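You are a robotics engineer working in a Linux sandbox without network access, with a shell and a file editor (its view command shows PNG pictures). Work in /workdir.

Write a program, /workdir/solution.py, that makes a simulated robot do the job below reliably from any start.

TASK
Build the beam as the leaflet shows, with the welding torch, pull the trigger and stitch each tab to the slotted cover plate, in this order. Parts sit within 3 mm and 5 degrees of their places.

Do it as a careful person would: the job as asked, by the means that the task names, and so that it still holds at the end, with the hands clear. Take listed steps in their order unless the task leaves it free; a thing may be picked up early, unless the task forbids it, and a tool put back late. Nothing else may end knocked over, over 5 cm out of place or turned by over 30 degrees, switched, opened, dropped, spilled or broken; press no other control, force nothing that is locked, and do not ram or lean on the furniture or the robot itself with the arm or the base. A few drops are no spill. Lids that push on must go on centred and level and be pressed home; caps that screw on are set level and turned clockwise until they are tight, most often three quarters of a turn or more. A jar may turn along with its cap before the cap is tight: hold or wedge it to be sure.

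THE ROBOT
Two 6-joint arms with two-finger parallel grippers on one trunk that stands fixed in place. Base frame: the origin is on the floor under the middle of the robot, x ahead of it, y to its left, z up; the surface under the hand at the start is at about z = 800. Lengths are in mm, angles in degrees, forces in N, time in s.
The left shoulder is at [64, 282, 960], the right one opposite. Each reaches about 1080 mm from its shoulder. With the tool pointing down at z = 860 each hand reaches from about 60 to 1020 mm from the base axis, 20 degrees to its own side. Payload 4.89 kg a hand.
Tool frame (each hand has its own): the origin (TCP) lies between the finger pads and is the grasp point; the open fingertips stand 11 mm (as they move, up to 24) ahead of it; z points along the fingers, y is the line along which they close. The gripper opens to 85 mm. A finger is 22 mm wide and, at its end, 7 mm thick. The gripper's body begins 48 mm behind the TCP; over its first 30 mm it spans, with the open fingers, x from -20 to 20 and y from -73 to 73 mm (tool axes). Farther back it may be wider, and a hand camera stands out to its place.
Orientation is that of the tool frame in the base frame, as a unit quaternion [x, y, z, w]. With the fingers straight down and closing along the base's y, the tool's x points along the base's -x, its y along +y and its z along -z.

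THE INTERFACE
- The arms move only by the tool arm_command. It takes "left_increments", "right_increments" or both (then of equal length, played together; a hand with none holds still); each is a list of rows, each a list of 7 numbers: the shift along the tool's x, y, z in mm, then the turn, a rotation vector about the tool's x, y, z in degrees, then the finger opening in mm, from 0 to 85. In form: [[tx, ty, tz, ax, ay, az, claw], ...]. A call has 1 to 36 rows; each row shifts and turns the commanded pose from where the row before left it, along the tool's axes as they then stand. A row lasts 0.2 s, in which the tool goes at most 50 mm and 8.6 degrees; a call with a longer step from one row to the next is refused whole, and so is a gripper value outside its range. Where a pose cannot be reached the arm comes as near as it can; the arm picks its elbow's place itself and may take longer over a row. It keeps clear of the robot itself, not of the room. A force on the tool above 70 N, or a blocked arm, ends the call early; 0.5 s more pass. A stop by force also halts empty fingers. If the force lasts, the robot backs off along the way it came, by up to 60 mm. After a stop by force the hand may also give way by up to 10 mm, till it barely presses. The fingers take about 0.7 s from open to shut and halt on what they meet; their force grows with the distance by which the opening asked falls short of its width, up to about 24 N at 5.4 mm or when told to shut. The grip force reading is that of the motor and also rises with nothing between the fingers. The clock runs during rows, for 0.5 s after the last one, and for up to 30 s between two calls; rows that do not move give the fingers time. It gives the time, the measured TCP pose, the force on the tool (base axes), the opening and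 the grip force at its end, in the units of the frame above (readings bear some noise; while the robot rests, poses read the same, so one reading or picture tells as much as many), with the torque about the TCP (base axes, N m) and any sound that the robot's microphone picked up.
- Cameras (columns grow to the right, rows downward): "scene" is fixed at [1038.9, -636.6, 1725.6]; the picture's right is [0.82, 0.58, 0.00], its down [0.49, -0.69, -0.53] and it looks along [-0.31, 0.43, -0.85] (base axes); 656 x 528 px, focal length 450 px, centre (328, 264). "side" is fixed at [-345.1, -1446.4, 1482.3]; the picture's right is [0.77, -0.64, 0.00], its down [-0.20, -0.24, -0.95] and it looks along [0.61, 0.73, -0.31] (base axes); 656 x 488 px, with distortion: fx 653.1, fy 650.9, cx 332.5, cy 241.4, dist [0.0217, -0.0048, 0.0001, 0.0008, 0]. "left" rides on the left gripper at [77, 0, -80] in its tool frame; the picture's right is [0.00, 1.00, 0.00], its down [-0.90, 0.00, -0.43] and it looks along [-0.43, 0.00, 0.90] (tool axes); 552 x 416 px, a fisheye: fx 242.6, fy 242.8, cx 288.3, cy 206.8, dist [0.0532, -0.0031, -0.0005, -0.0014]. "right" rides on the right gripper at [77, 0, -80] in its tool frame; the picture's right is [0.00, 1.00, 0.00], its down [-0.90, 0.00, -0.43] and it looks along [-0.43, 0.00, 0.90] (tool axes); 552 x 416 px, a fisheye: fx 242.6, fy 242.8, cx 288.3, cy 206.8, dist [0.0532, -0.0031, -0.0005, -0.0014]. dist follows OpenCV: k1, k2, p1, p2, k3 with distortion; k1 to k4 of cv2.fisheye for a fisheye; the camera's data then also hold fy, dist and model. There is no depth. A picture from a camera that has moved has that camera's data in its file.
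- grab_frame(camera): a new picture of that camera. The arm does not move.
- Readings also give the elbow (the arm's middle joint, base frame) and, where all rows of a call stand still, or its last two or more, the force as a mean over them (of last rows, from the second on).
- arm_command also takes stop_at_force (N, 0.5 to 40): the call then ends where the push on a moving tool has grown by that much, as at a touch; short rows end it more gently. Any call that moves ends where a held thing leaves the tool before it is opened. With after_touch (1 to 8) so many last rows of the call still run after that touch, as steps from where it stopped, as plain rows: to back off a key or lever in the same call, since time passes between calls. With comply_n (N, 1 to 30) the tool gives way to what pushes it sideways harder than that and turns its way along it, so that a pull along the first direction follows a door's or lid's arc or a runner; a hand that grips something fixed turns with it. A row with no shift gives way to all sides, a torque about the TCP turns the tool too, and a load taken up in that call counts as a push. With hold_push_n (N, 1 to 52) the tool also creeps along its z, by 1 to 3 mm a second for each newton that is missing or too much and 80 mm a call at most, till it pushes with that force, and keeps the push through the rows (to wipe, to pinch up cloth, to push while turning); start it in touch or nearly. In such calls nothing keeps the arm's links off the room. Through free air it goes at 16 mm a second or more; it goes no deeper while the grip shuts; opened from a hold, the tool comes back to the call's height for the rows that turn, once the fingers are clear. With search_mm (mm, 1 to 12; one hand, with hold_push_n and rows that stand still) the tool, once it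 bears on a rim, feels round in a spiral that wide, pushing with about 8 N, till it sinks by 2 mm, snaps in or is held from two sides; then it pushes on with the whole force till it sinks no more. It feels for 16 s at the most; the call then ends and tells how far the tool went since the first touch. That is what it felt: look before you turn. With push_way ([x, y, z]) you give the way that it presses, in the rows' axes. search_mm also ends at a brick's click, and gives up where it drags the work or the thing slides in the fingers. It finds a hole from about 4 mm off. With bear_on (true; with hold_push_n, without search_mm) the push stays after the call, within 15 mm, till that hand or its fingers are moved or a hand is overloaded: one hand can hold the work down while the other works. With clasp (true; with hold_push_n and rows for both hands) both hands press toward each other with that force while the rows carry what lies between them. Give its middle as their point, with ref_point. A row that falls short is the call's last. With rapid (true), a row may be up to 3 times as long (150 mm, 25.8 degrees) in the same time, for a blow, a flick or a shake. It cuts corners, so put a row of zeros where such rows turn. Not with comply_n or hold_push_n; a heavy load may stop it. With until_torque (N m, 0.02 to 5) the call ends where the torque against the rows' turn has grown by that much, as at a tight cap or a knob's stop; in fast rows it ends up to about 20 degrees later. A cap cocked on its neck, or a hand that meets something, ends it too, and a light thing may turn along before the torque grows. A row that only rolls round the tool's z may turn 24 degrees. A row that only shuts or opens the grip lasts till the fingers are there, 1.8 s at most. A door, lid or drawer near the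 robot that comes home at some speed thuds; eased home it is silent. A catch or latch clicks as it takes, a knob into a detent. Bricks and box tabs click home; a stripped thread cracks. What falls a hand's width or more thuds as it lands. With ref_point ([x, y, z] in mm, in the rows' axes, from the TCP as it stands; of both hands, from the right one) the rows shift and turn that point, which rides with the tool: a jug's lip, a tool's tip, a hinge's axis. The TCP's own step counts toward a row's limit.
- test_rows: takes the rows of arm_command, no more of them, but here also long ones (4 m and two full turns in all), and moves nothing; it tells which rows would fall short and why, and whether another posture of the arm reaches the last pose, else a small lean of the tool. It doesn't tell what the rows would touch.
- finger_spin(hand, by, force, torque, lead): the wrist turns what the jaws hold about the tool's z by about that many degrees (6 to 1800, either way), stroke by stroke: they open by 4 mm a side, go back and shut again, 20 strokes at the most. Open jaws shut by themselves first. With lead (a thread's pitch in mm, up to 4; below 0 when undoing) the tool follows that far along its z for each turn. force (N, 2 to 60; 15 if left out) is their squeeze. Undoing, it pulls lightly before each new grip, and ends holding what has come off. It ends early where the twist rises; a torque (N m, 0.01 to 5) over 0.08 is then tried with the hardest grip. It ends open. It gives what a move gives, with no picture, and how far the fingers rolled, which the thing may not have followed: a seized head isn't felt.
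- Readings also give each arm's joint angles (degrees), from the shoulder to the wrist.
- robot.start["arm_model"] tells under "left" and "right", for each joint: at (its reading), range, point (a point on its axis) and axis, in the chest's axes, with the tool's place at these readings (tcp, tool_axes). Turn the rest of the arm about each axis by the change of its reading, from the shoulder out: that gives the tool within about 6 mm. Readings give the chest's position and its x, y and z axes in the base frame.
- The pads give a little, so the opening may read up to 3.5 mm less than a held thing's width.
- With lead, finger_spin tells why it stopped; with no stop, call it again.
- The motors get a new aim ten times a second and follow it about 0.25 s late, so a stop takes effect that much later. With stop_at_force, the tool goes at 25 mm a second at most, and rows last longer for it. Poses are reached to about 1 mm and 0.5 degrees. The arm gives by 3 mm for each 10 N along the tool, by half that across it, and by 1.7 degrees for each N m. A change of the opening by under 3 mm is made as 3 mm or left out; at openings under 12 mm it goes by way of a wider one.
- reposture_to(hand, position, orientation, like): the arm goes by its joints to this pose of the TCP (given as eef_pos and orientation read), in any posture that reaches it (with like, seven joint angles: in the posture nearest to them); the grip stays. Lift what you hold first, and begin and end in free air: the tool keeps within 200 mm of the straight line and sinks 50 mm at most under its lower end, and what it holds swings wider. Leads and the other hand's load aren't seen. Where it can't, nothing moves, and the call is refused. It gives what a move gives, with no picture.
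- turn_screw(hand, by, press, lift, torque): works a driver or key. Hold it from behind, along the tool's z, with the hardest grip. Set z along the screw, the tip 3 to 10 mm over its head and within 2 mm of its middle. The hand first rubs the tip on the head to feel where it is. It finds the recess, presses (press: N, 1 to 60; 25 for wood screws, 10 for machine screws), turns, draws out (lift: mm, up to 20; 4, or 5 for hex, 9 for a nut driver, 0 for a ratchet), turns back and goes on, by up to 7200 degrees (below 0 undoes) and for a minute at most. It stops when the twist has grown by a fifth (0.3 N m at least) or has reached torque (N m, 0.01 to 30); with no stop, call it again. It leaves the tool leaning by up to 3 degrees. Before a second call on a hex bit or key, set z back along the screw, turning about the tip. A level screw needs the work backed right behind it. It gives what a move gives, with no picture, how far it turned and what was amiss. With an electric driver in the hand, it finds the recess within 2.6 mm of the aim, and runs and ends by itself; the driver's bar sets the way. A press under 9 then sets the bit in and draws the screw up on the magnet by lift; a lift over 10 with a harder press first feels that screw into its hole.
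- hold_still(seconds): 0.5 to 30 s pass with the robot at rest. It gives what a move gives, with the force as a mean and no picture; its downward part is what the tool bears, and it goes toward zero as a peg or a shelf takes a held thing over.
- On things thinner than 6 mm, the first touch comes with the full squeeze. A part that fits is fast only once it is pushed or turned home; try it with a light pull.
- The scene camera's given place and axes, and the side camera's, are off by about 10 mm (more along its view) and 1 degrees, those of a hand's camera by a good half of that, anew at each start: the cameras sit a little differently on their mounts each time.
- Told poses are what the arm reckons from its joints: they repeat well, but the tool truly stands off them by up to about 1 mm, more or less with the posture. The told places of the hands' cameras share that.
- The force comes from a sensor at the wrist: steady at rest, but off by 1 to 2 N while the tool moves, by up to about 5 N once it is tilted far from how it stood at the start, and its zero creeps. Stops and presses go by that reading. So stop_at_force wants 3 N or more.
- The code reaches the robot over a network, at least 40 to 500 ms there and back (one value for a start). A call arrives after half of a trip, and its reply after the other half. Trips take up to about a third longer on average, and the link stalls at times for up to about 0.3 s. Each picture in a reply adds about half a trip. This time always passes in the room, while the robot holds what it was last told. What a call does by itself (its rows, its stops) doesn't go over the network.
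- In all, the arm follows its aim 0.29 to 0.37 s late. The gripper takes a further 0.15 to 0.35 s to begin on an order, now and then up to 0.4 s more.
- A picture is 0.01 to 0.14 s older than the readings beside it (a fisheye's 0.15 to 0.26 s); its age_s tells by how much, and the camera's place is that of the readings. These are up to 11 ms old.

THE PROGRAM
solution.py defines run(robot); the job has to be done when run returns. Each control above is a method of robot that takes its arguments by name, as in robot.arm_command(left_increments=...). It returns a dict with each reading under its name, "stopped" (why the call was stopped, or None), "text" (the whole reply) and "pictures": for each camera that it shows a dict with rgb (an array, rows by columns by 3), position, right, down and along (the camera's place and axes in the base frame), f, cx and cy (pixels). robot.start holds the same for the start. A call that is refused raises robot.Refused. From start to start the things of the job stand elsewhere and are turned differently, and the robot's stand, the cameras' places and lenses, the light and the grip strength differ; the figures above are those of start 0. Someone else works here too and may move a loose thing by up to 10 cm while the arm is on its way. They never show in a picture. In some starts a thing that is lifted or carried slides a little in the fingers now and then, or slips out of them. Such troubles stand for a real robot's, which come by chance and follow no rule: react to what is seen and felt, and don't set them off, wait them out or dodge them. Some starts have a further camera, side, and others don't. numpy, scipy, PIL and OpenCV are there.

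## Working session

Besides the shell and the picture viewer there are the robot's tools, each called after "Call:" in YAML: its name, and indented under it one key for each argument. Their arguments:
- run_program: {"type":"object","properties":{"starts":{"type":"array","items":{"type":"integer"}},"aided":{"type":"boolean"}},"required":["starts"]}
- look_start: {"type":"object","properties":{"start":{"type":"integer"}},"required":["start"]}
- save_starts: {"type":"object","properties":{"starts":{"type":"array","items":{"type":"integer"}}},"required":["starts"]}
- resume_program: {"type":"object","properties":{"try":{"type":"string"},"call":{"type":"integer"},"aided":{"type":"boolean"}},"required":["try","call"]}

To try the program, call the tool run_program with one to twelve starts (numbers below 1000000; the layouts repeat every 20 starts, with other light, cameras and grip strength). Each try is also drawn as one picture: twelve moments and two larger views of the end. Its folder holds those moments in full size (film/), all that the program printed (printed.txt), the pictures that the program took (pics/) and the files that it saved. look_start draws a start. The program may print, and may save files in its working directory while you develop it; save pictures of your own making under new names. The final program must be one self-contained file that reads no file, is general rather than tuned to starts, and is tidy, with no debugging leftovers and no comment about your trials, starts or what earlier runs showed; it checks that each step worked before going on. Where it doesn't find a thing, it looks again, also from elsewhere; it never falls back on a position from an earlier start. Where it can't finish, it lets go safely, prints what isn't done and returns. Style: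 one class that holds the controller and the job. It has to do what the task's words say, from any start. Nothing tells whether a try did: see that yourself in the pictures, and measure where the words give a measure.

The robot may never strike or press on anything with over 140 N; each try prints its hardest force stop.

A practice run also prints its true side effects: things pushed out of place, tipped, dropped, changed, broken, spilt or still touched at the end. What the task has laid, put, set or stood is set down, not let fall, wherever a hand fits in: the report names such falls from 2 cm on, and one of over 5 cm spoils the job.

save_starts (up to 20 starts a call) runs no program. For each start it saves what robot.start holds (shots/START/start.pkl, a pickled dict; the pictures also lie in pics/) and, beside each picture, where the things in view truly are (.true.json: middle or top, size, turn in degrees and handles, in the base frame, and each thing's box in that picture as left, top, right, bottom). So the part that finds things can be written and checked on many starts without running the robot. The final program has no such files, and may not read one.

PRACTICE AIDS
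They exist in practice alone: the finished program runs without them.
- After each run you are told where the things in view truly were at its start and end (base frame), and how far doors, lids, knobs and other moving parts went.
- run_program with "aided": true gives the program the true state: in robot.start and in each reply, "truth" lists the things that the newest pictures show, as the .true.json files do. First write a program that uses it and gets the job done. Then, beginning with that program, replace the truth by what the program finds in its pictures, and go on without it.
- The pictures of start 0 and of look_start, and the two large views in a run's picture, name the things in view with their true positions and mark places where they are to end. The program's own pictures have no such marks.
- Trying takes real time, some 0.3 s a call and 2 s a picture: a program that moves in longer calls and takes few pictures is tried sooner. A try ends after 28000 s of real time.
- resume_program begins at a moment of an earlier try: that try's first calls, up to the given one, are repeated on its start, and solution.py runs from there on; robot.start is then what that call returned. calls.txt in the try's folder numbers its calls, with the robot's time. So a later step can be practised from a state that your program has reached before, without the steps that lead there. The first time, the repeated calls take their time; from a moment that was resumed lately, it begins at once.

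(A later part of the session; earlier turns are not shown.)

```bash
cd /workdir; ls; wc -l src/*.py dev/*.py; cat src/p0_head.py src/p1_move.py
```

```text
__pycache__
dev
pics
runs
shots
solution.py
src
start0
  111 src/p0_head.py
  142 src/p1_move.py
  161 src/p2_see.py
  141 src/p3_find.py
  158 src/p4_build.py
   66 dev/base.py
    7 dev/beads.py
   21 dev/dbg.py
   24 dev/e1.py
   25 dev/e10.py
   22 dev/e11.py
    6 dev/e12.py
   25 dev/e13.py
   10 dev/e14.py
   22 dev/e15.py
   10 dev/e16.py
   15 dev/e17.py
   12 dev/e18.py
    3 dev/e19.py
   23 dev/e2.py
    8 dev/e20.py
    8 dev/e21.py
    6 dev/e22.py
   10 dev/e23.py
   10 dev/e24.py
   22 dev/e25.py
   49 dev/e26.py
   40 dev/e3.py
   18 dev/e4.py
   48 dev/e5.py
   36 dev/e6.py
   40 dev/e7.py
   15 dev/e8.py
   12 dev/e9.py
    7 dev/glow.py
   13 dev/k1.py
   11 dev/k2.py
   47 dev/k3.py
   39 dev/kin.py
   28 dev/off.py
   13 dev/r1.py
   25 dev/t1.py
   25 dev/t2.py
   14 dev/t3.py
   14 dev/t4.py
  186 dev/tx.py
   42 dev/vis.py
 1790 total
"""Builds the tab-and-slot beam in its jig, then stitches each tab to the cover plate with the welding torch.

Everything is measured with the hand cameras by fitting edge models of the things to their pictures.
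Poses are 4 x 4 matrices; lengths are in mm, angles in degrees.
"""
from types import SimpleNamespace

import cv2
import numpy as np
from scipy.optimize import least_squares
from scipy.spatial.transform import Rotation


def vec(*values):
    return np.array(values, float)


def unit(v):
    return v / (np.linalg.norm(v, axis=-1, keepdims=True) + 1e-12)


def pose(x=0., y=0., z=0., rx=0., ry=0., rz=0.):
    """A shift and a rotation vector as a pose."""
    T = np.eye(4)
    T[:3, :3] = Rotation.from_rotvec([rx, ry, rz], degrees=True).as_matrix()
    T[:3, 3] = x, y, z
    return T


def parts_of(T):
    """The six numbers that give this pose."""
    return np.r_[T[:3, 3], Rotation.from_matrix(T[:3, :3]).as_rotvec(degrees=True)]


def inv(T):
    return np.linalg.inv(T)


def apply(T, points):
    return np.asarray(points, float) @ T[:3, :3].T + T[:3, 3]


def placed(T, position):
    """The orientation of T at another position."""
    T = T.copy()
    T[:3, 3] = position
    return T


def heading(T):
    return np.degrees(np.arctan2(T[1, 0], T[0, 0]))


def solid(boxes, step=5.):
    """A model made of boxes (x0, x1, y0, y1, z0, z1), with points along the outer edges of their union."""
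    boxes = np.sort(np.array(boxes, float).reshape(-1, 3, 2), axis=2)
    points, ways, outward = [], [], []
    for box in boxes:
        for k in range(3):
            i, j = (k + 1) % 3, (k + 2) % 3
            count = max(1, round(np.ptp(box[k]) / step))
            for side_i in (0, 1):
                for side_j in (0, 1):
                    p, out = np.zeros((count, 3)), np.zeros((count, 3))
                    p[:, k] = box[k, 0] + (np.arange(count) + .5) / count * np.ptp(box[k])
                    p[:, i], p[:, j] = box[i, side_i], box[j, side_j]
                    out[:, i], out[:, j] = 2 * side_i - 1, 2 * side_j - 1
                    beside = [p + .05 * out * (1 - 2 * np.eye(3)[flip]) for flip in (i, j, k)]
                    covered = np.array([((q[:, None] > boxes[..., 0]) & (q[:, None] < boxes[..., 1])).all(2).any(1)
                                        for q in beside]).any(0)
                    points += list(p[~covered])
                    outward += list(out[~covered])
                    ways += [np.eye(3)[k]] * int((~covered).sum())
    return SimpleNamespace(boxes=boxes, points=np.array(points), ways=np.array(ways), outward=np.array(outward))


def comb(length, gaps, width):
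    """The stretches of a length that remain between gaps of this width."""
    cuts = [-length / 2] + [g + s * width / 2 for g in gaps for s in (-1, 1)] + [length / 2]
    return list(zip(cuts[::2], cuts[1::2]))


# Each thing's x runs along its length, and its origin is in the middle of its underside.
TABLE_Z = 800.
STATIONS = (-75., -25., 25., 75.)
RAIL = solid([(-100, 100, -2, 2, 0, 20)] + [(a, b, -2, 2, 20, 38.6) for a, b in comb(200, STATIONS, 4.8)]
             + [(a, b, -2, 2, 38.6, 40) for a, b in comb(200, STATIONS, 7)], 4)
RIB = solid([(-35, 35, -2, 2, 20, 40), (-10, 10, -2, 2, 40, 43.6), (-9, 9, -1.1, 1.1, 43.6, 45)]
            + [(a, b, -2, 2, 0, 20) for a, b in comb(70, (-20, 20), 4.8)], 3)
COVER = solid([(-100, 100, s * 10.85, s * 25, 0, 5) for s in (-1, 1)]
              + [(a, b, -10.85, 10.85, 0, 5) for a, b in comb(200, STATIONS, 5.7)], 4)
JIG = solid([(-120, 120, -60, 60, 0, 12)]
            + [(e * 88, e * 100.7, y + s * 2.7, y + s * 8, 12, 26) for e in (-1, 1) for y in (-20, 20) for s in (-1, 1)]
            + [(e * 100.7, e * 105.7, y - 8, y + 8, 12, 26) for e in (-1, 1) for y in (-20, 20)], 4)
RAIL_HOLDERS, RIB_HOLDERS = (72, 112), (-81, -27, 27, 81)
BOARD = solid([(-115, 115, -130, 130, 0, 9)] + [(-104, 104, y - 6.5, y + 6.5, 9, 18) for y in RAIL_HOLDERS]
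              + [(x - 6.5, x + 6.5, -37, 41, 9, 18) for x in RIB_HOLDERS], 7)

HERE = np.eye(4)
DOWN = np.diag([-1., 1., -1., 1.])
CAMERA_AT = vec(77, 0, -80)
CAMERA_ALONG = vec(-.43, 0, .903)
CARRY_Z = 925.
HANDS = ('left', 'right')


class Trouble(Exception):
    """A step did not work."""


class BeamJob:
    """The controller and the job."""

    def __init__(self, robot):
        self.robot = robot
        self.last = robot.start
        self.aim = {hand: self.measured(hand) for hand in HANDS}
        self.opening = {hand: min(85., self.width(hand)) for hand in HANDS}
        self.axis = {hand: vec(*robot.start['arm_model'][hand]['point'][0][:2]) for hand in HANDS}
        self.mount = {hand: HERE for hand in (*HANDS, None)}
        self.jig = self.board = None
        self.parts = (
            [SimpleNamespace(name='rail', model=RAIL, home=pose(0, y, 9), place=pose(0, at, 12), thick=4, grip=46)
             for y, at in zip(RAIL_HOLDERS, (-20, 20))]
            + [SimpleNamespace(name='rib', model=RIB, home=pose(x, 2, 9, rz=90), place=pose(at, 0, 12, rz=90),
                               thick=4, grip=46) for x, at in zip(RIB_HOLDERS, STATIONS)]
            + [SimpleNamespace(name='cover plate', model=COVER, home=pose(0, -94, 25), place=pose(0, 0, 52),
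                               thick=50, grip=13)])
        for part in self.parts:
            part.state = 'waiting'

    # ------------------------------------------------------------------ moving

    def measured(self, hand):
        T = np.eye(4)
        T[:3, :3] = Rotation.from_quat(self.last[hand + '_orientation']).as_matrix()
        return placed(T, self.last[hand + '_eef_pos'])

    def width(self, hand):
        return self.last[hand + '_grip_width']

    def move(self, goals, step=35., turn=8., rest=0, about=None, **options):
        """Takes each hand straight to its goal; about is a point that rides along and goes straight instead.

        Returns why the move stopped early, or None.
        """
        starts = {hand: self.aim[hand] for hand in goals}
        count = 1
        for hand, goal in goals.items():
            change = parts_of(inv(starts[hand]) @ goal)
            angle, arm = np.linalg.norm(change[3:]), 0 if about is None else np.linalg.norm(about - goal[:3, 3])
            length = max(np.linalg.norm(change[:3]), np.radians(angle) * arm)
            count = max(count, int(np.ceil(max(length / step, angle / turn))))
        paths, rows = {}, {}
        for hand, goal in goals.items():
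            start = starts[hand]
            pivot = vec(0, 0, 0) if about is None else apply(inv(start), about)
            change = parts_of(pose(*-pivot) @ inv(start) @ goal @ pose(*pivot))
            paths[hand] = [start @ pose(*pivot) @ pose(*change * min(1, k / count)) @ pose(*-pivot)
                           for k in range(count + rest + 1)]
            rows[hand] = [[*map(float, parts_of(inv(a) @ b)), float(self.opening[hand])]
                          for a, b in zip(paths[hand], paths[hand][1:])]
        lags = {hand: starts[hand][:3, 3] - self.measured(hand)[:3, 3] for hand in goals}
        for first in range(0, count + rest, 36):
            self.last = self.robot.arm_command(
                **{hand + '_increments': rows[hand][first:first + 36] for hand in goals}, **options)
            if self.last['stopped']:
                break
        stopped = self.last['stopped']
        for hand, goal in goals.items():
            here, start = self.measured(hand), starts[hand]
            if not stopped:
                self.aim[hand] = goal
            elif 'on the row' in stopped:
                way = goal[:3, 3] - start[:3, 3]
                done = (here[:3, 3] + lags[hand] - start[:3, 3]) @ way / max(way @ way, 1e-6)
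                self.aim[hand] = start @ pose(*parts_of(inv(start) @ goal) * np.clip(done, 0, 1))
            else:
                self.aim[hand] = here
        if not stopped and any(np.linalg.norm(goal[:3, 3] - self.measured(hand)[:3, 3]) > 20
                               for hand, goal in goals.items()):
            self.move_back(starts)
            raise Trouble('a pose is out of reach')
        return stopped

    def move_back(self, starts):
        """Draws commanded poses that have run beyond an arm's reach back to where the arm is."""
        rows = {}
        for hand in starts:
            start = self.aim[hand]
            change = parts_of(inv(start) @ self.measured(hand))
            path = [start @ pose(*change * k / 18) for k in range(19)]
            rows[hand + '_increments'] = [[*map(float, parts_of(inv(a) @ b)), float(self.opening[hand])]
                                          for a, b in zip(path, path[1:])]
            self.aim[hand] = path[-1]
        self.last = self.robot.arm_command(**rows)

    def go(self, hand, goal, opening=None, **options):
        if opening is not None:
            self.opening[hand] = opening
        return self.move({hand: goal}, **options)

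    def shifted(self, hand, goal):
        """The pose to command so that the measured pose becomes goal, given how the arm lags its aim now."""
        here, aim = self.measured(hand), self.aim[hand]
        return placed(goal @ inv(here) @ aim, aim[:3, 3] + goal[:3, 3] - here[:3, 3])

    def settle(self, hand, goal):
        """Brings the measured pose onto goal as closely as the arm allows."""
        for _ in range(4):
            error = parts_of(inv(self.measured(hand)) @ goal)
            if np.linalg.norm(error[:3]) < .2 and np.linalg.norm(error[3:]) < .1:
                return
            if self.go(hand, self.shifted(hand, goal), step=15, rest=2):
                return

    def grip(self, hand, opening):
        self.go(hand, self.aim[hand], opening, rest=5)
        return self.width(hand)

    def rise(self, hand, height, step=20):
        if self.aim[hand][2, 3] < height - 1:
            return self.go(hand, placed(self.aim[hand], [*self.aim[hand][:2, 3], height]), step=step)

    def overreach(self, hand, goal):
        """By how much the wrist would lie beyond its comfortable reach."""
        wrist = apply(goal, vec(0, 0, -242))
        return np.linalg.norm(wrist[:2] - self.axis[hand]) - np.sqrt(810 ** 2 - (wrist[2] - 960) ** 2) - 105

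    def reachable(self, hand, goal):
        """The goal, drawn in toward the arm as far as its reach demands."""
        inward = unit(self.axis[hand] - apply(goal, vec(0, 0, -242))[:2])
        return pose(*inward * max(0., self.overreach(hand, goal) + 10)) @ goal

    def park(self, hand):
        side = np.sign(self.axis[hand][1])
        goal = pose(400, side * 400, 1060) @ DOWN
        if not np.allclose(self.aim[hand], goal):
            self.rise(hand, 960)
            self.go(hand, goal, step=45)

    def picture(self, hand):
        self.last = self.robot.grab_frame(camera=hand)
        return self.view_of(self.last['pictures'][hand], hand)

    def look_from(self, hand, goal, opening=None):
        self.go(hand, self.reachable(hand, goal), opening, step=45, rest=2)
        return self.picture(hand)

    def look_at(self, hand, target, distance, yaw=0., tilt=0., opening=None):
        turned = pose(rz=yaw) @ pose(ry=tilt) @ DOWN
        goal = placed(turned, target - turned[:3, :3] @ (CAMERA_AT + distance * CAMERA_ALONG))
        return self.look_from(hand, goal, opening)
```

```bash
cd /workdir; cat src/p2_see.py src/p3_find.py
```

```text
    # ------------------------------------------------------------------ seeing

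    def view_of(self, picture, hand=None):
        """A picture with its camera's told pose and, for a hand camera, the outline of the gripper before it."""
        told = np.eye(4)
        told[:3] = np.array([picture[key] for key in ('right', 'down', 'along', 'position')], float).T
        left, _, right = np.linalg.svd(told[:3, :3])
        told[:3, :3] = left @ right
        rgb = np.asarray(picture['rgb'], np.float32)
        view = SimpleNamespace(hand=hand, told=told, rgb=rgb / max(np.percentile(rgb, 85), 30.),
                               focal=vec(picture['f'], picture.get('fy', picture['f'])),
                               centre=vec(picture['cx'], picture['cy']), dist=picture.get('dist'),
                               fisheye=picture.get('model') == 'fisheye', tool=None, screens=[])
        if hand:
            view.tool = self.measured(hand)
            view.screens = [(self.gripper_boxes(self.width(hand)), view.tool)]
        return view

    @staticmethod
    def gripper_boxes(opening):
        half, tip = opening / 2, 25 - 13 * (opening / 85) ** 2
        boxes = [(-24, 24, -48, 48, -120, -45)]
        for s in (-1, 1):
            boxes += [(-13, 13, s * (half - .5), s * (half + 11), tip - 42, tip + 2),
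                      (-15, 15, s * (half + 2), s * (half + 20), tip - 45, tip - 12),
                      (-21, 21, s * max(half - 22, 3), s * (half + 42), -75, tip - 38)]
        return np.sort(np.array(boxes, float).reshape(-1, 3, 2), axis=2)

    def camera(self, view):
        return view.told @ self.mount[view.hand] if view.hand else view.told

    def project(self, view, points, camera=None):
        """Pixels of base-frame points."""
        camera = self.camera(view) if camera is None else camera
        p = (points - camera[:3, 3]) @ camera[:3, :3]
        if not view.fisheye:
            return view.centre + view.focal * p[..., :2] / np.maximum(p[..., 2:], 1e-6)
        r = np.hypot(p[..., 0], p[..., 1]) + 1e-9
        angle = np.arctan2(r, p[..., 2])
        bent = angle * (1 + angle ** 2 * np.polyval(view.dist[3::-1], np.minimum(angle, 1.4) ** 2))
        return view.centre + view.focal * p[..., :2] * (bent / r)[..., None]

    @staticmethod
    def in_picture(view, pixels, margin=5):
        height, width = view.rgb.shape[:2]
        inside = ((pixels > margin) & (pixels < vec(width, height) - 1 - margin)).all(-1)
        if view.fisheye:
            inside &= np.linalg.norm(pixels - view.centre, axis=-1) < .5 * width - 4 - margin
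        return inside

    def in_sight(self, view, points, screens=()):
        """Which points are in the picture and hidden by none of the (boxes, pose) screens."""
        clear = self.in_picture(view, self.project(view, points))
        for boxes, T in [*view.screens, *screens]:
            back = inv(T)
            eye = apply(back, self.camera(view)[:3, 3])
            rays = apply(back, points) - eye
            rays = np.where(np.abs(rays) < 1e-9, 1e-9, rays)
            hits = (boxes[None] - eye[:, None]) / rays[:, None, :, None]
            enter, leave = hits.min(3).max(2), hits.max(3).min(2)
            clear &= ~((enter < leave) & (enter < 1) & (leave > 0)).any(1)
        return clear

    def outline(self, view, things, T, screens=()):
        """Points and directions, in the frame T, of the edges that this view shows of the (model, pose) things."""
        screens = [*screens, *[(model.boxes, T @ at) for model, at in things]]
        points, ways = [], []
        for model, at in things:
            p, way, out = model.points, model.ways, model.outward
            shown = self.in_sight(view, apply(T @ at, p + .05 * out), screens)
            points.append(apply(at, p[shown]))
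            ways.append(way[shown] @ at[:3, :3].T)
        return np.concatenate(points), np.concatenate(ways)

    def across(self, view, points, ways, T):
        """Pixels of edge points, and the direction across each edge in the picture."""
        pixels = self.project(view, apply(T, points))
        along = unit(self.project(view, apply(T, points + .5 * ways)) - pixels)
        return pixels, along[:, ::-1] * (1, -1)

    @staticmethod
    def sample(image, pixels):
        pixels = pixels.astype(np.float32)
        return cv2.remap(image, pixels[..., 0], pixels[..., 1], cv2.INTER_LINEAR, borderMode=cv2.BORDER_REPLICATE)

    def nearest_edges(self, view, pixels, normals, reach):
        """How far along its normal the picture's edge lies from each pixel, and how strong it is."""
        steps = np.arange(-reach - 1.5, reach + 1.6, .5)
        lines = pixels[:, None] + steps[:, None] * normals[:, None]
        along = (normals[:, ::-1] * (-1, 1))[:, None]
        profile = np.mean([self.sample(view.rgb, lines + k * along) for k in (-2, -1, 0, 1, 2)], axis=0)
        slope = np.linalg.norm(profile[:, 3:] - profile[:, :-3], axis=2)
        before, here, after = slope[:, :-2], slope[:, 1:-1], slope[:, 2:]
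        steps = -reach - .25 + .5 * np.arange(here.shape[1])
        merit = np.where((here >= before) & (here > after), np.sqrt(here) * np.exp(-(steps / reach) ** 2), 0)
        best = np.arange(len(pixels)), merit.argmax(1)
        bend = np.minimum(before[best] - 2 * here[best] + after[best], -1e-6)
        offset = steps[best[1]] + .25 * np.clip((before[best] - after[best]) / bend, -1, 1)
        return offset, np.where(merit[best] > 0, here[best], 0)

    def fit(self, views, things, T, slack, reaches=(5, 3, 2, 2), screens=(), calibrate=False):
        """Refines the pose T of rigidly joined things; slack tells how far each of its six numbers may give.

        With calibrate, the mount of the views' camera is refined too. Returns the pose and the share of the
        expected edges that the pictures confirm.
        """
        slack = vec(*slack, *([8, 8, 8, 1, 1, 1] if calibrate else [0] * 6))
        free, change, hand = slack > 0, np.zeros(12), views[0].hand
        start, mount = T, self.mount[hand]
        share = 0.
        for reach in reaches:
            matches = []
            for view in views:
                points, ways = self.outline(view, things, T, screens)
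                if len(points):
                    pixels, normals = self.across(view, points, ways, T)
                    offset, strength = self.nearest_edges(view, pixels, normals, reach)
                    matches.append((view, points, normals, (pixels * normals).sum(1) + offset,
                                    np.clip((strength - .025) / .08, 0, 1)))
            if not matches:
                return T, 0.

            def misses(x):
                change[free] = x
                moved, mounted = start @ pose(*change[:6]), mount @ pose(*change[6:])
                return np.concatenate([
                    (self.project(v, apply(moved, p), v.told @ mounted if calibrate else None) * n).sum(1) - edge
                    for v, p, n, edge, _ in matches])

            weight = np.concatenate([m[4] for m in matches])
            x = change[free].copy()
            for _ in range(4):
                miss = misses(x)
                slopes = np.array([(misses(x + .01 * e) - miss) / .01 for e in np.eye(len(x))]).T
                trust = weight / (1 + (miss / (.3 * reach)) ** 2) ** 2
                stiffness = np.diag(2 / slack[free] ** 2)
                x = x - np.linalg.solve(slopes.T @ (trust[:, None] * slopes) + stiffness,
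                                        slopes.T @ (trust * miss) + stiffness @ x)
            share = float(np.mean((np.abs(misses(x)) < 1) & (weight > .15)))
            T = start @ pose(*change[:6])
            if calibrate:
                self.mount[hand] = mount @ pose(*change[6:])
        return T, share

    def best_of(self, views, things, T, changes, blur=1., screens=()):
        """Of the poses T @ change, the one whose edges lie best on those of the pictures."""
        changes = np.array([pose(*c) for c in changes])
        score = np.zeros(len(changes))
        for view in views:
            points, ways = self.outline(view, things, T, screens)
            if not len(points):
                continue
            keep = np.linspace(0, len(points) - 1, min(len(points), 300)).astype(int)
            points, normals = points[keep], self.across(view, points[keep], ways[keep], T)[1]
            soft = cv2.GaussianBlur(view.rgb, (0, 0), blur)
            poses = T @ changes
            pixels = self.project(view, points @ poses[:, :3, :3].transpose(0, 2, 1) + poses[:, None, :3, 3])
            step = self.sample(soft, pixels + blur * normals) - self.sample(soft, pixels - blur * normals)
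            score += (np.tanh(np.linalg.norm(step, axis=2) / .2) * self.in_picture(view, pixels)).sum(1)
        return T @ changes[score.argmax()]

    # ------------------------------------------------------------------ finding

    def candidates(self, view, probes, height, centre, radius, yaws, count=5):
        """Likely poses on the table of a thing whose plan view shows each probe's cue (cue, x, y, length, width)."""
        cell = 2.5
        ticks = np.arange(-radius, radius + cell, cell)
        plan = np.stack([*np.meshgrid(ticks, ticks), np.full((len(ticks),) * 2, height)], -1)
        found = []
        for yaw in yaws:
            T = pose(centre[0], centre[1], TABLE_Z, rz=yaw)
            pixels = self.project(view, apply(T, plan))
            photo = cv2.GaussianBlur(self.sample(view.rgb, pixels), (0, 0), .7)
            eye = apply(inv(T), self.camera(view)[:3, 3])
            steep = np.linalg.norm(plan - eye, axis=2) < 2.3 * eye[2]
            inside = (self.in_picture(view, pixels) & steep).astype(np.float32)
            tint = photo / (photo.sum(2, keepdims=True) + .15)
            tint /= np.median(tint[inside > 0], axis=0) if inside.any() else 1
            cues = {'dark': lambda: np.clip((.65 - photo.max(2)) / .3, 0, 1),
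                    'red': lambda: np.clip((tint[..., 0] - tint[..., 1:].max(2) - .15) / .5, 0, 1),
                    'blue': lambda: np.clip((tint[..., 2] - tint[..., :2].max(2) - .1) / .35, 0, 1),
                    'end': lambda: np.tanh(np.linalg.norm(cv2.Sobel(photo, -1, 1, 0), axis=2) / .7),
                    'side': lambda: np.tanh(np.linalg.norm(cv2.Sobel(photo, -1, 0, 1), axis=2) / .7)}
            cues = {name: cues[name]() * inside for name in {probe[0] for probe in probes}}
            score = 0
            for name, x, y, length, width in probes:
                mean = cv2.blur(cues[name], (max(1, round(length / cell)), max(1, round(width / cell))))
                mean = cv2.warpAffine(mean, np.float32([[1, 0, -x / cell], [0, 1, -y / cell]]), mean.shape[::-1])
                score = score + np.sqrt(np.maximum(mean, 0))
            peaks = np.argwhere(score == cv2.dilate(score, np.ones((9, 9), np.uint8)))
            for row, column in sorted(peaks, key=lambda p: -score[p[0], p[1]])[:3]:
                found.append((score[row, column], T @ pose(ticks[column], ticks[row])))
        best = []
        for _, T in sorted(found, key=lambda f: -f[0]):
            if len(best) < count and all(np.linalg.norm(T[:3, 3] - B[:3, 3]) > 15 or T[:3, 0] @ B[:3, 0] < .97
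                                         for B in best):
                best.append(T)
        return best

    @staticmethod
    def rectangle(length, width):
        """Probes for the four sides of a rectangle."""
        return ([('side', x * length / 4, y * width / 2, length / 2, 4) for x in (-1, 1) for y in (-1, 1)]
                + [('end', x * length / 2, 0, 4, width) for x in (-1, 1)])

    def track(self, view, things, T, spread=0, screens=()):
        """Fits things that stand on the table near the pose T, first trying shifts of up to spread."""
        if spread:
            shifts = np.linspace(-spread, spread, 2 * int(np.ceil(spread / 2.5)) + 1)
            changes = [(x, y, 0, 0, 0, yaw) for x in shifts for y in shifts for yaw in (-3, -1.5, 0, 1.5, 3)]
            T = self.best_of([view], things, T, changes, 1.5, screens)
        return self.fit([view], things, T, (10, 10, 0, 0, 0, 5), (4, 3, 2, 2), screens)

    def on_jig(self):
        return [(JIG, HERE)] + [(part.model, part.place) for part in self.parts if part.state == 'placed']

    def on_board(self):
        return [(BOARD, HERE)] + [(part.model, part.home) for part in self.parts if part.state == 'waiting']

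    def search(self, view, what, screens=()):
        """The best match for the jig or the board anywhere on the bench in this view, and how good it is."""
        if what == 'jig':
            things, probes, height = self.on_jig(), self.rectangle(240, 120), 10
            probes += [('dark', x, 0, 100, 100) for x in (-55, 55)] + [('red', x, 0, 25, 60) for x in (-97, 97)]
            flips = [HERE]
            yaws = np.arange(0, 180, 4)
        else:
            things, probes, height = self.on_board(), self.rectangle(230, 260), 8
            flips = [HERE, pose(rz=180)]
            yaws = np.arange(-90, 90, 4)
        known = getattr(self, what)
        centre, radius = (vec(660, 60), 520) if known is None else (known[:2, 3], 300)
        best = None, 0.
        for rank, T in enumerate(self.candidates(view, probes, height, centre, radius, yaws, 3)):
            for flip in flips:
                fitted, share = self.track(view, things, T @ flip, 7.5, screens)
                if share - .1 * rank > best[1]:
                    best = fitted, share - .1 * rank
        return best

    def find(self, hand, what):
        """Looks for the jig or the board from high above, from one place after another."""
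        known = getattr(self, what)
        first = vec(650, -100 if what == 'jig' else 170) if known is None else known[:2, 3]
        self.rise(hand, 960)
        for offset in ((0, 0), (-70, -90), (-70, 90), (60, 0), (-160, 0)):
            view = self.look_from(hand, pose(*np.minimum(first + offset, (720, 280)), 1100) @ DOWN)
            T, share = self.search(view, what)
            if share > .55:
                if what == 'jig' and T[1, 0] < 0:
                    T = T @ pose(rz=180)
                setattr(self, what, T)
                return
        raise Trouble(f'the {what} was not found')

    def refresh(self, view, what, screens=()):
        """Measures the jig or the board anew in a close view; False if it is no longer about where it was."""
        things = self.on_jig() if what == 'jig' else self.on_board()
        for spread in (0, 12):
            T, share = self.track(view, things, getattr(self, what), spread, screens)
            if share > .62:
                setattr(self, what, T)
                return True
        return False

    def calibrate(self, hand):
        """Finds how the hand's camera truly sits on its mount, from several views of the empty jig."""
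        jig = [(JIG, HERE)]
        shifts = np.arange(-15, 16, 3)
        changes = [(x, y, z, 0, 0, yaw) for x in shifts for y in shifts for z in (-8, 0, 8) for yaw in (-1.5, 0, 1.5)]
        corners = JIG.points[::20]
        for attempt in range(3):
            self.mount[hand] = HERE
            if attempt or self.jig is None:
                self.find(hand, 'jig')
            seen = []
            for yaw, tilt, along, distance in ((0, 0, 0, 210), (-90, 0, 30, 190), (0, 0, 90, 165), (0, -25, 0, 210),
                                               (0, 0, -90, 165), (80, 0, -30, 190)):
                view = self.look_at(hand, apply(self.jig, vec(along, 0, 12)), distance, yaw, tilt, 85)
                T = self.best_of([view], jig, self.jig, changes, 2)
                T, share = self.fit([view], jig, T, (10, 10, 10, 1, 1, 2))
                if share > .5:
                    seen.append((view, T))
            if len(seen) < 5:
                continue

            def misses(x):
                return np.concatenate([
                    self.project(v, apply(self.jig @ pose(x[6], x[7], rz=x[8]), corners), v.told @ pose(*x[:6]))
                    - self.project(v, apply(T, corners)) for v, T in seen]).ravel()

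            x = least_squares(misses, np.zeros(9), loss='soft_l1').x
            self.mount[hand], T = pose(*x[:6]), self.jig @ pose(x[6], x[7], rz=x[8])
            views = [view for view, _ in seen]
            for _ in range(2):
                T = self.fit(views, jig, T, (10, 10, .3, 0, 0, 2), (3, 2, 2), calibrate=True)[0]
            singles = [self.fit([view], jig, T, (5, 5, 0, 0, 0, 2), (3, 2)) for view in views]
            if all(share > .6 and np.linalg.norm(single[:3, 3] - T[:3, 3]) < 1.2 for single, share in singles):
                self.jig = placed(T, [*T[:2, 3], TABLE_Z])
                return
        raise Trouble(f'the {hand} camera could not be calibrated')
```

```bash
cd /workdir; cat src/p4_build.py dev/dbg.py dev/r1.py dev/mk.sh dev/off.py
```

```text
    # ------------------------------------------------------------------ building

    @staticmethod
    def over(T, height):
        """The tool pointing down at this height over a part, closing across it, its camera on the robot's side."""
        yaw = (heading(T) + 135) % 180 - 135
        return pose(*apply(T, vec(0, 0, height)), rz=yaw) @ DOWN

    def hand_for(self, part, lying):
        goals = [self.over(T, 110) for T in (lying, self.jig @ part.place)]
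        strain = {hand: max(self.overreach(hand, goal) for goal in goals) for hand in HANDS}
        return 'left' if strain['left'] < max(-10, strain['right']) else 'right'

    def look_beside(self, hand, T, opening):
        """A view of a standing part from a little to one side, so that its face shows."""
        goal = placed(self.over(T, 0), [*T[:2, 3], CARRY_Z])
        aside = goal[:3, 1] * -np.sign(goal[:3, 1] @ vec(1, .5, 0))
        return self.look_from(hand, pose(*35 * aside) @ goal, opening)

    def others(self, part, what):
        T = getattr(self, what)
        things = self.on_jig() if what == 'jig' else self.on_board()
        return [(model.boxes, T @ at) for model, at in things if at is not part.place and at is not part.home]

    def locate(self, hand, part):
        """The part's pose in its holder, from a close view."""
        for _ in range(3):
            view = self.look_beside(hand, self.board @ part.home, part.thick + 26)
            if self.refresh(view, 'board'):
                T, share = self.fit([view], [(part.model, HERE)], self.board @ part.home, (2, 1, .3, .3, .3, 1),
                                    (3, 2, 2), self.others(part, 'board'))
                self.note('locate', part.name, parts_of(inv(self.board @ part.home) @ T), share)
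                return T if share > .45 else None
            self.find(hand, 'board')
        raise Trouble('the board does not stay in sight')

    def holds(self, hand, part):
        return abs(self.width(hand) - part.thick) < 2.5

    def pick(self, hand, part, T):
        """Takes the part that stands at T and lifts it. Returns its pose in the tool's frame, or None."""
        goal = self.over(T, part.grip)
        self.go(hand, pose(z=40) @ goal, part.thick + 20, rest=1)
        self.settle(hand, pose(z=40) @ goal)
        if not self.go(hand, self.shifted(hand, goal), step=10, stop_at_force=6):
            self.grip(hand, 0)
            held = inv(self.measured(hand)) @ T
            if self.holds(hand, part):
                self.rise(hand, goal[2, 3] + 20, step=7)
            if self.holds(hand, part):
                self.rise(hand, CARRY_Z, step=15)
            if self.holds(hand, part):
                return pose(y=-held[1, 3]) @ held
        self.grip(hand, part.thick + 16)
        self.rise(hand, CARRY_Z)
        return None

    def in_hand(self, view, part, held):
        """The held part's pose in the tool's frame; it may have slid or tipped between the pads."""
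        thing = [(part.model, HERE)]
        T, share = self.fit([view], thing, view.tool @ held, (2, .3, 2, .1, 1, .2), (3, 2, 2))
        slides = [(x, 0, z, 0, tip, 0) for x in np.arange(-4, 5.) for z in np.arange(-10, 3.) for tip in (-2, 0, 2)]
        slid = self.best_of([view], thing, view.tool @ held, slides, .8)
        slid, slid_share = self.fit([view], thing, slid, (2, .3, 2, .1, 1, .2), (2, 2))
        self.note('in hand', parts_of(inv(view.tool @ held) @ T), share, parts_of(inv(view.tool @ held) @ slid), slid_share)
        return inv(view.tool) @ (slid if slid_share > share + .03 else T)

    def seat_pose(self, part, held):
        """The tool's pose with the held part in its place."""
        goals = [self.jig @ part.place @ pose(rz=flip) @ inv(held) for flip in (0, 180)]
        return max(goals, key=lambda goal: goal[:3, 0] @ vec(-1, 1, 0))

    def line_up(self, hand, part, held, clearance):
        """Holds the part just over its place, measuring part and jig in the same picture. None if it is lost."""
        for _ in range(4):
            goal = self.seat_pose(part, held)
            view = self.look_from(hand, placed(goal, [*goal[:2, 3], CARRY_Z]))
            if not self.holds(hand, part):
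                return None
            held = self.in_hand(view, part, held)
            if not self.refresh(view, 'jig', [(part.model.boxes, view.tool @ held)]):
                self.find(hand, 'jig')
                continue
            if np.linalg.norm((self.seat_pose(part, held) - view.tool)[:2, 3]) > 15:
                continue
            self.go(hand, self.shifted(hand, pose(z=clearance) @ self.seat_pose(part, held)), step=12, rest=2)
            view = self.picture(hand)
            if not self.holds(hand, part):
                return None
            held = self.in_hand(view, part, held)
            if self.refresh(view, 'jig', [(part.model.boxes, view.tool @ held)]):
                if np.linalg.norm((self.seat_pose(part, held) - view.tool)[:2, 3]) < 5:
                    return held
            self.rise(hand, CARRY_Z)
        raise Trouble('the jig does not stay in sight')

    def insert(self, hand, part, held):
        """Lowers the part into its place, feeling round for it where it stops short."""
        entry = {'rail': 14, 'rib': 40, 'cover plate': 5}[part.name]
        held = self.line_up(hand, part, held, entry + 7)
        if held is None:
            return False
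        seat = self.seat_pose(part, held)
        for x, y in ((0, 0), (0, .8), (0, -.8), (1, 0), (-1, 0), (1, 1), (-1, -1), (1, -1), (-1, 1), (0, 1.7), (0, -1.7)):
            goal = seat @ pose(x, y)
            self.settle(hand, placed(goal, [*goal[:2, 3], self.measured(hand)[2, 3]]))
            self.go(hand, self.shifted(hand, pose(z=-3) @ goal), step=4, stop_at_force=7)
            short = self.measured(hand)[2, 3] - seat[2, 3]
            self.note('insert', (x, y), round(short, 1), parts_of(inv(goal) @ self.measured(hand)), self.last[hand + '_force'])
            if short < 2.5 or not self.holds(hand, part):
                break
            self.go(hand, pose(z=5) @ self.aim[hand], step=5, rest=1)
        return True

    def seated(self, hand, part):
        """The part's pose near its place in the jig, from a close view, or None."""
        place = self.jig @ part.place
        view = self.look_beside(hand, place, None)
        self.refresh(view, 'jig', [(part.model.boxes, place)])
        place, thing, screens = self.jig @ part.place, [(part.model, HERE)], self.others(part, 'jig')
        T = self.best_of([view], thing, place, [(x, 0, z, 0, 0, 0) for x in (-2, 0, 2) for z in range(0, 43)], 1, screens)
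        T, share = self.fit([view], thing, T, (2, 1, 3, 2, 2, 1), (3, 2, 2), screens)
        self.note('seated', parts_of(inv(place) @ T), share)
        return T if share > .45 else None

    def fit_part(self, part):
        T = None
        for _ in range(6):
            hand = self.hand_for(part, self.board @ part.home)
            self.park('left' if hand == 'right' else 'right')
            T = self.locate(hand, part) if T is None else T
            if T is None:
                raise Trouble(f'a {part.name} is not to be found')
            held, T = self.pick(hand, part, T), None
            if held is None:
                continue
            part.state = 'held'
            inserted = self.insert(hand, part, held)
            self.grip(hand, part.thick + 14)
            self.rise(hand, CARRY_Z)
            T = self.seated(hand, part) if inserted else None
            if T is not None:
                error = parts_of(inv(self.jig @ part.place) @ T)
                if np.linalg.norm(error[:3]) < 2.5 and np.linalg.norm(error[3:]) < 4:
                    part.state = 'placed'
                    return
            part.state = 'waiting'
        raise Trouble(f'a {part.name} does not go into its place')

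    def build(self):
        self.park('left')
        self.calibrate('right')
        self.park('right')
        self.calibrate('left')
        self.find('left', 'board')
        for part in self.parts:
            self.fit_part(part)


import pickle, traceback
np.set_printoptions(suppress=True, precision=2, linewidth=200)
class Dbg(BeamJob):
    count = 0; log = None
    def note(s, *a):
        a = [round(float(x), 2) if isinstance(x, (float, np.floating)) else x for x in a]
        with open('log.txt', 'a') as f: print(f"{s.last['time_s']:.0f}s", *a, file=f)
    def picture(s, hand):
        v = BeamJob.picture(s, hand); s.count += 1
        d = dict(pic=s.last['pictures'][hand], last={k: x for k, x in s.last.items() if k != 'pictures'}, hand=hand, mount=dict(s.mount), jig=s.jig, board=s.board, states=[p.state for p in s.parts], by=[f.name for f in traceback.extract_stack()][-5:-1])
        pickle.dump(d, open(f'v{s.count:03d}.pkl', 'wb')); s.note('pic', s.count, hand, *d['by'][1:])
        return v
    def move(s, goals, *a, **k):
        st = BeamJob.move(s, goals, *a, **k)
        heard = [l for l in s.last['text'].split('\n') if l.startswith('heard') or 'reach' in l or 'leant' in l]
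        if (st and 'on the row' not in st) or heard: s.note('MOVE', st, heard, [f.name for f in traceback.extract_stack()][-5:-1])
        return st
    def keep(s, name):
        pickle.dump({k: v for k, v in s.__dict__.items() if k not in ('robot', 'last', 'parts')} | {'states': [p.state for p in s.parts]}, open(name + '.pkl', 'wb'))
def run(robot):
    j = Dbg(robot)
    try:
        j.build()
        j.note('mounts', parts_of(j.mount['left']), parts_of(j.mount['right']), 'jig', parts_of(j.jig))
        j.park('left'); j.keep('built')
        H = j.jig[:3, 3] + vec(197, -276, 15)
        j.look_from('right', pose(H[0] - 60, H[1], 1080) @ DOWN, 85)
        for a, b, yaw, tilt in ((20, 0, -90, 15), (-30, 0, 0, 15), (60, 0, 0, 0), (200, 10, 0, 10), (280, 65, 0, 10), (280, 65, -50, 10)):
            j.look_at('right', H + vec(-b + .04 * a, a, 0), 170, yaw, tilt)
        j.park('right'); j.keep('end')
    except Trouble as e:
        print('TROUBLE', e)
#!/bin/bash
cd /workdir; cat src/p[0-8]*.py dev/dbg.py dev/$1.py > solution.py; python -m py_compile solution.py
import sys, glob, pickle, itertools, time
sys.path.insert(0,'/workdir/dev')
from PIL import Image
from vis import grid, load
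_src=''.join(open(f).read() for f in sorted(glob.glob('/workdir/src/p*.py')))
exec(_src)
np.set_printoptions(suppress=True,precision=2,linewidth=200)
class Off(BeamJob):
    def __init__(s):
        s.mount={h:np.eye(4) for h in HANDS}; s.mount[None]=np.eye(4)
    def measured(s,h):
        T=np.eye(4); T[:3,:3]=Rotation.from_quat(s.last[h+'_orientation']).as_matrix(); T[:3,3]=s.last[h+'_eef_pos']; return T
    def width(s,h): return s.last[h+'_grip_width']
    def old(s,run,name,hand):
        d=load(run,name); s.last=d['last']; v=s.view_of(d['pic'],hand); v.raw=d['pic']['rgb']; v.truth=d['reply'].get('truth'); return v
    def draw(s,v,things,T,scale=2,screens=(),crop=None,gam=.75,im=None,col=None):
        if im is None: im=cv2.resize((255*np.clip(v.rgb*.85,0,1)**gam).astype(np.uint8),None,fx=scale,fy=scale,interpolation=cv2.INTER_CUBIC)
        p,w=s.outline(v,things,T,screens)
        if len(p):
            q,n=s.across(v,p,w,T); o,g=s.nearest_edges(v,q,n,2)
            for a,oo,gg in zip(q,o,g):
                cv2.circle(im,tuple(np.round((a+.5)*scale-.5).astype(int)),1,col or ((0,255,0) if abs(oo)<1 and gg>.037 else (255,0,0)),-1)
        if crop=='auto':
            lo=np.maximum(q.min(0)-15,0)*scale; hi=(q.max(0)+15)*scale; im=im[int(lo[1]):int(hi[1]),int(lo[0]):int(hi[0])]
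        elif crop: im=im[crop[1]*scale:crop[3]*scale,crop[0]*scale:crop[2]*scale]
        return im
def gridof(*axes): return list(itertools.product(*axes))
I4=np.eye(4)
```

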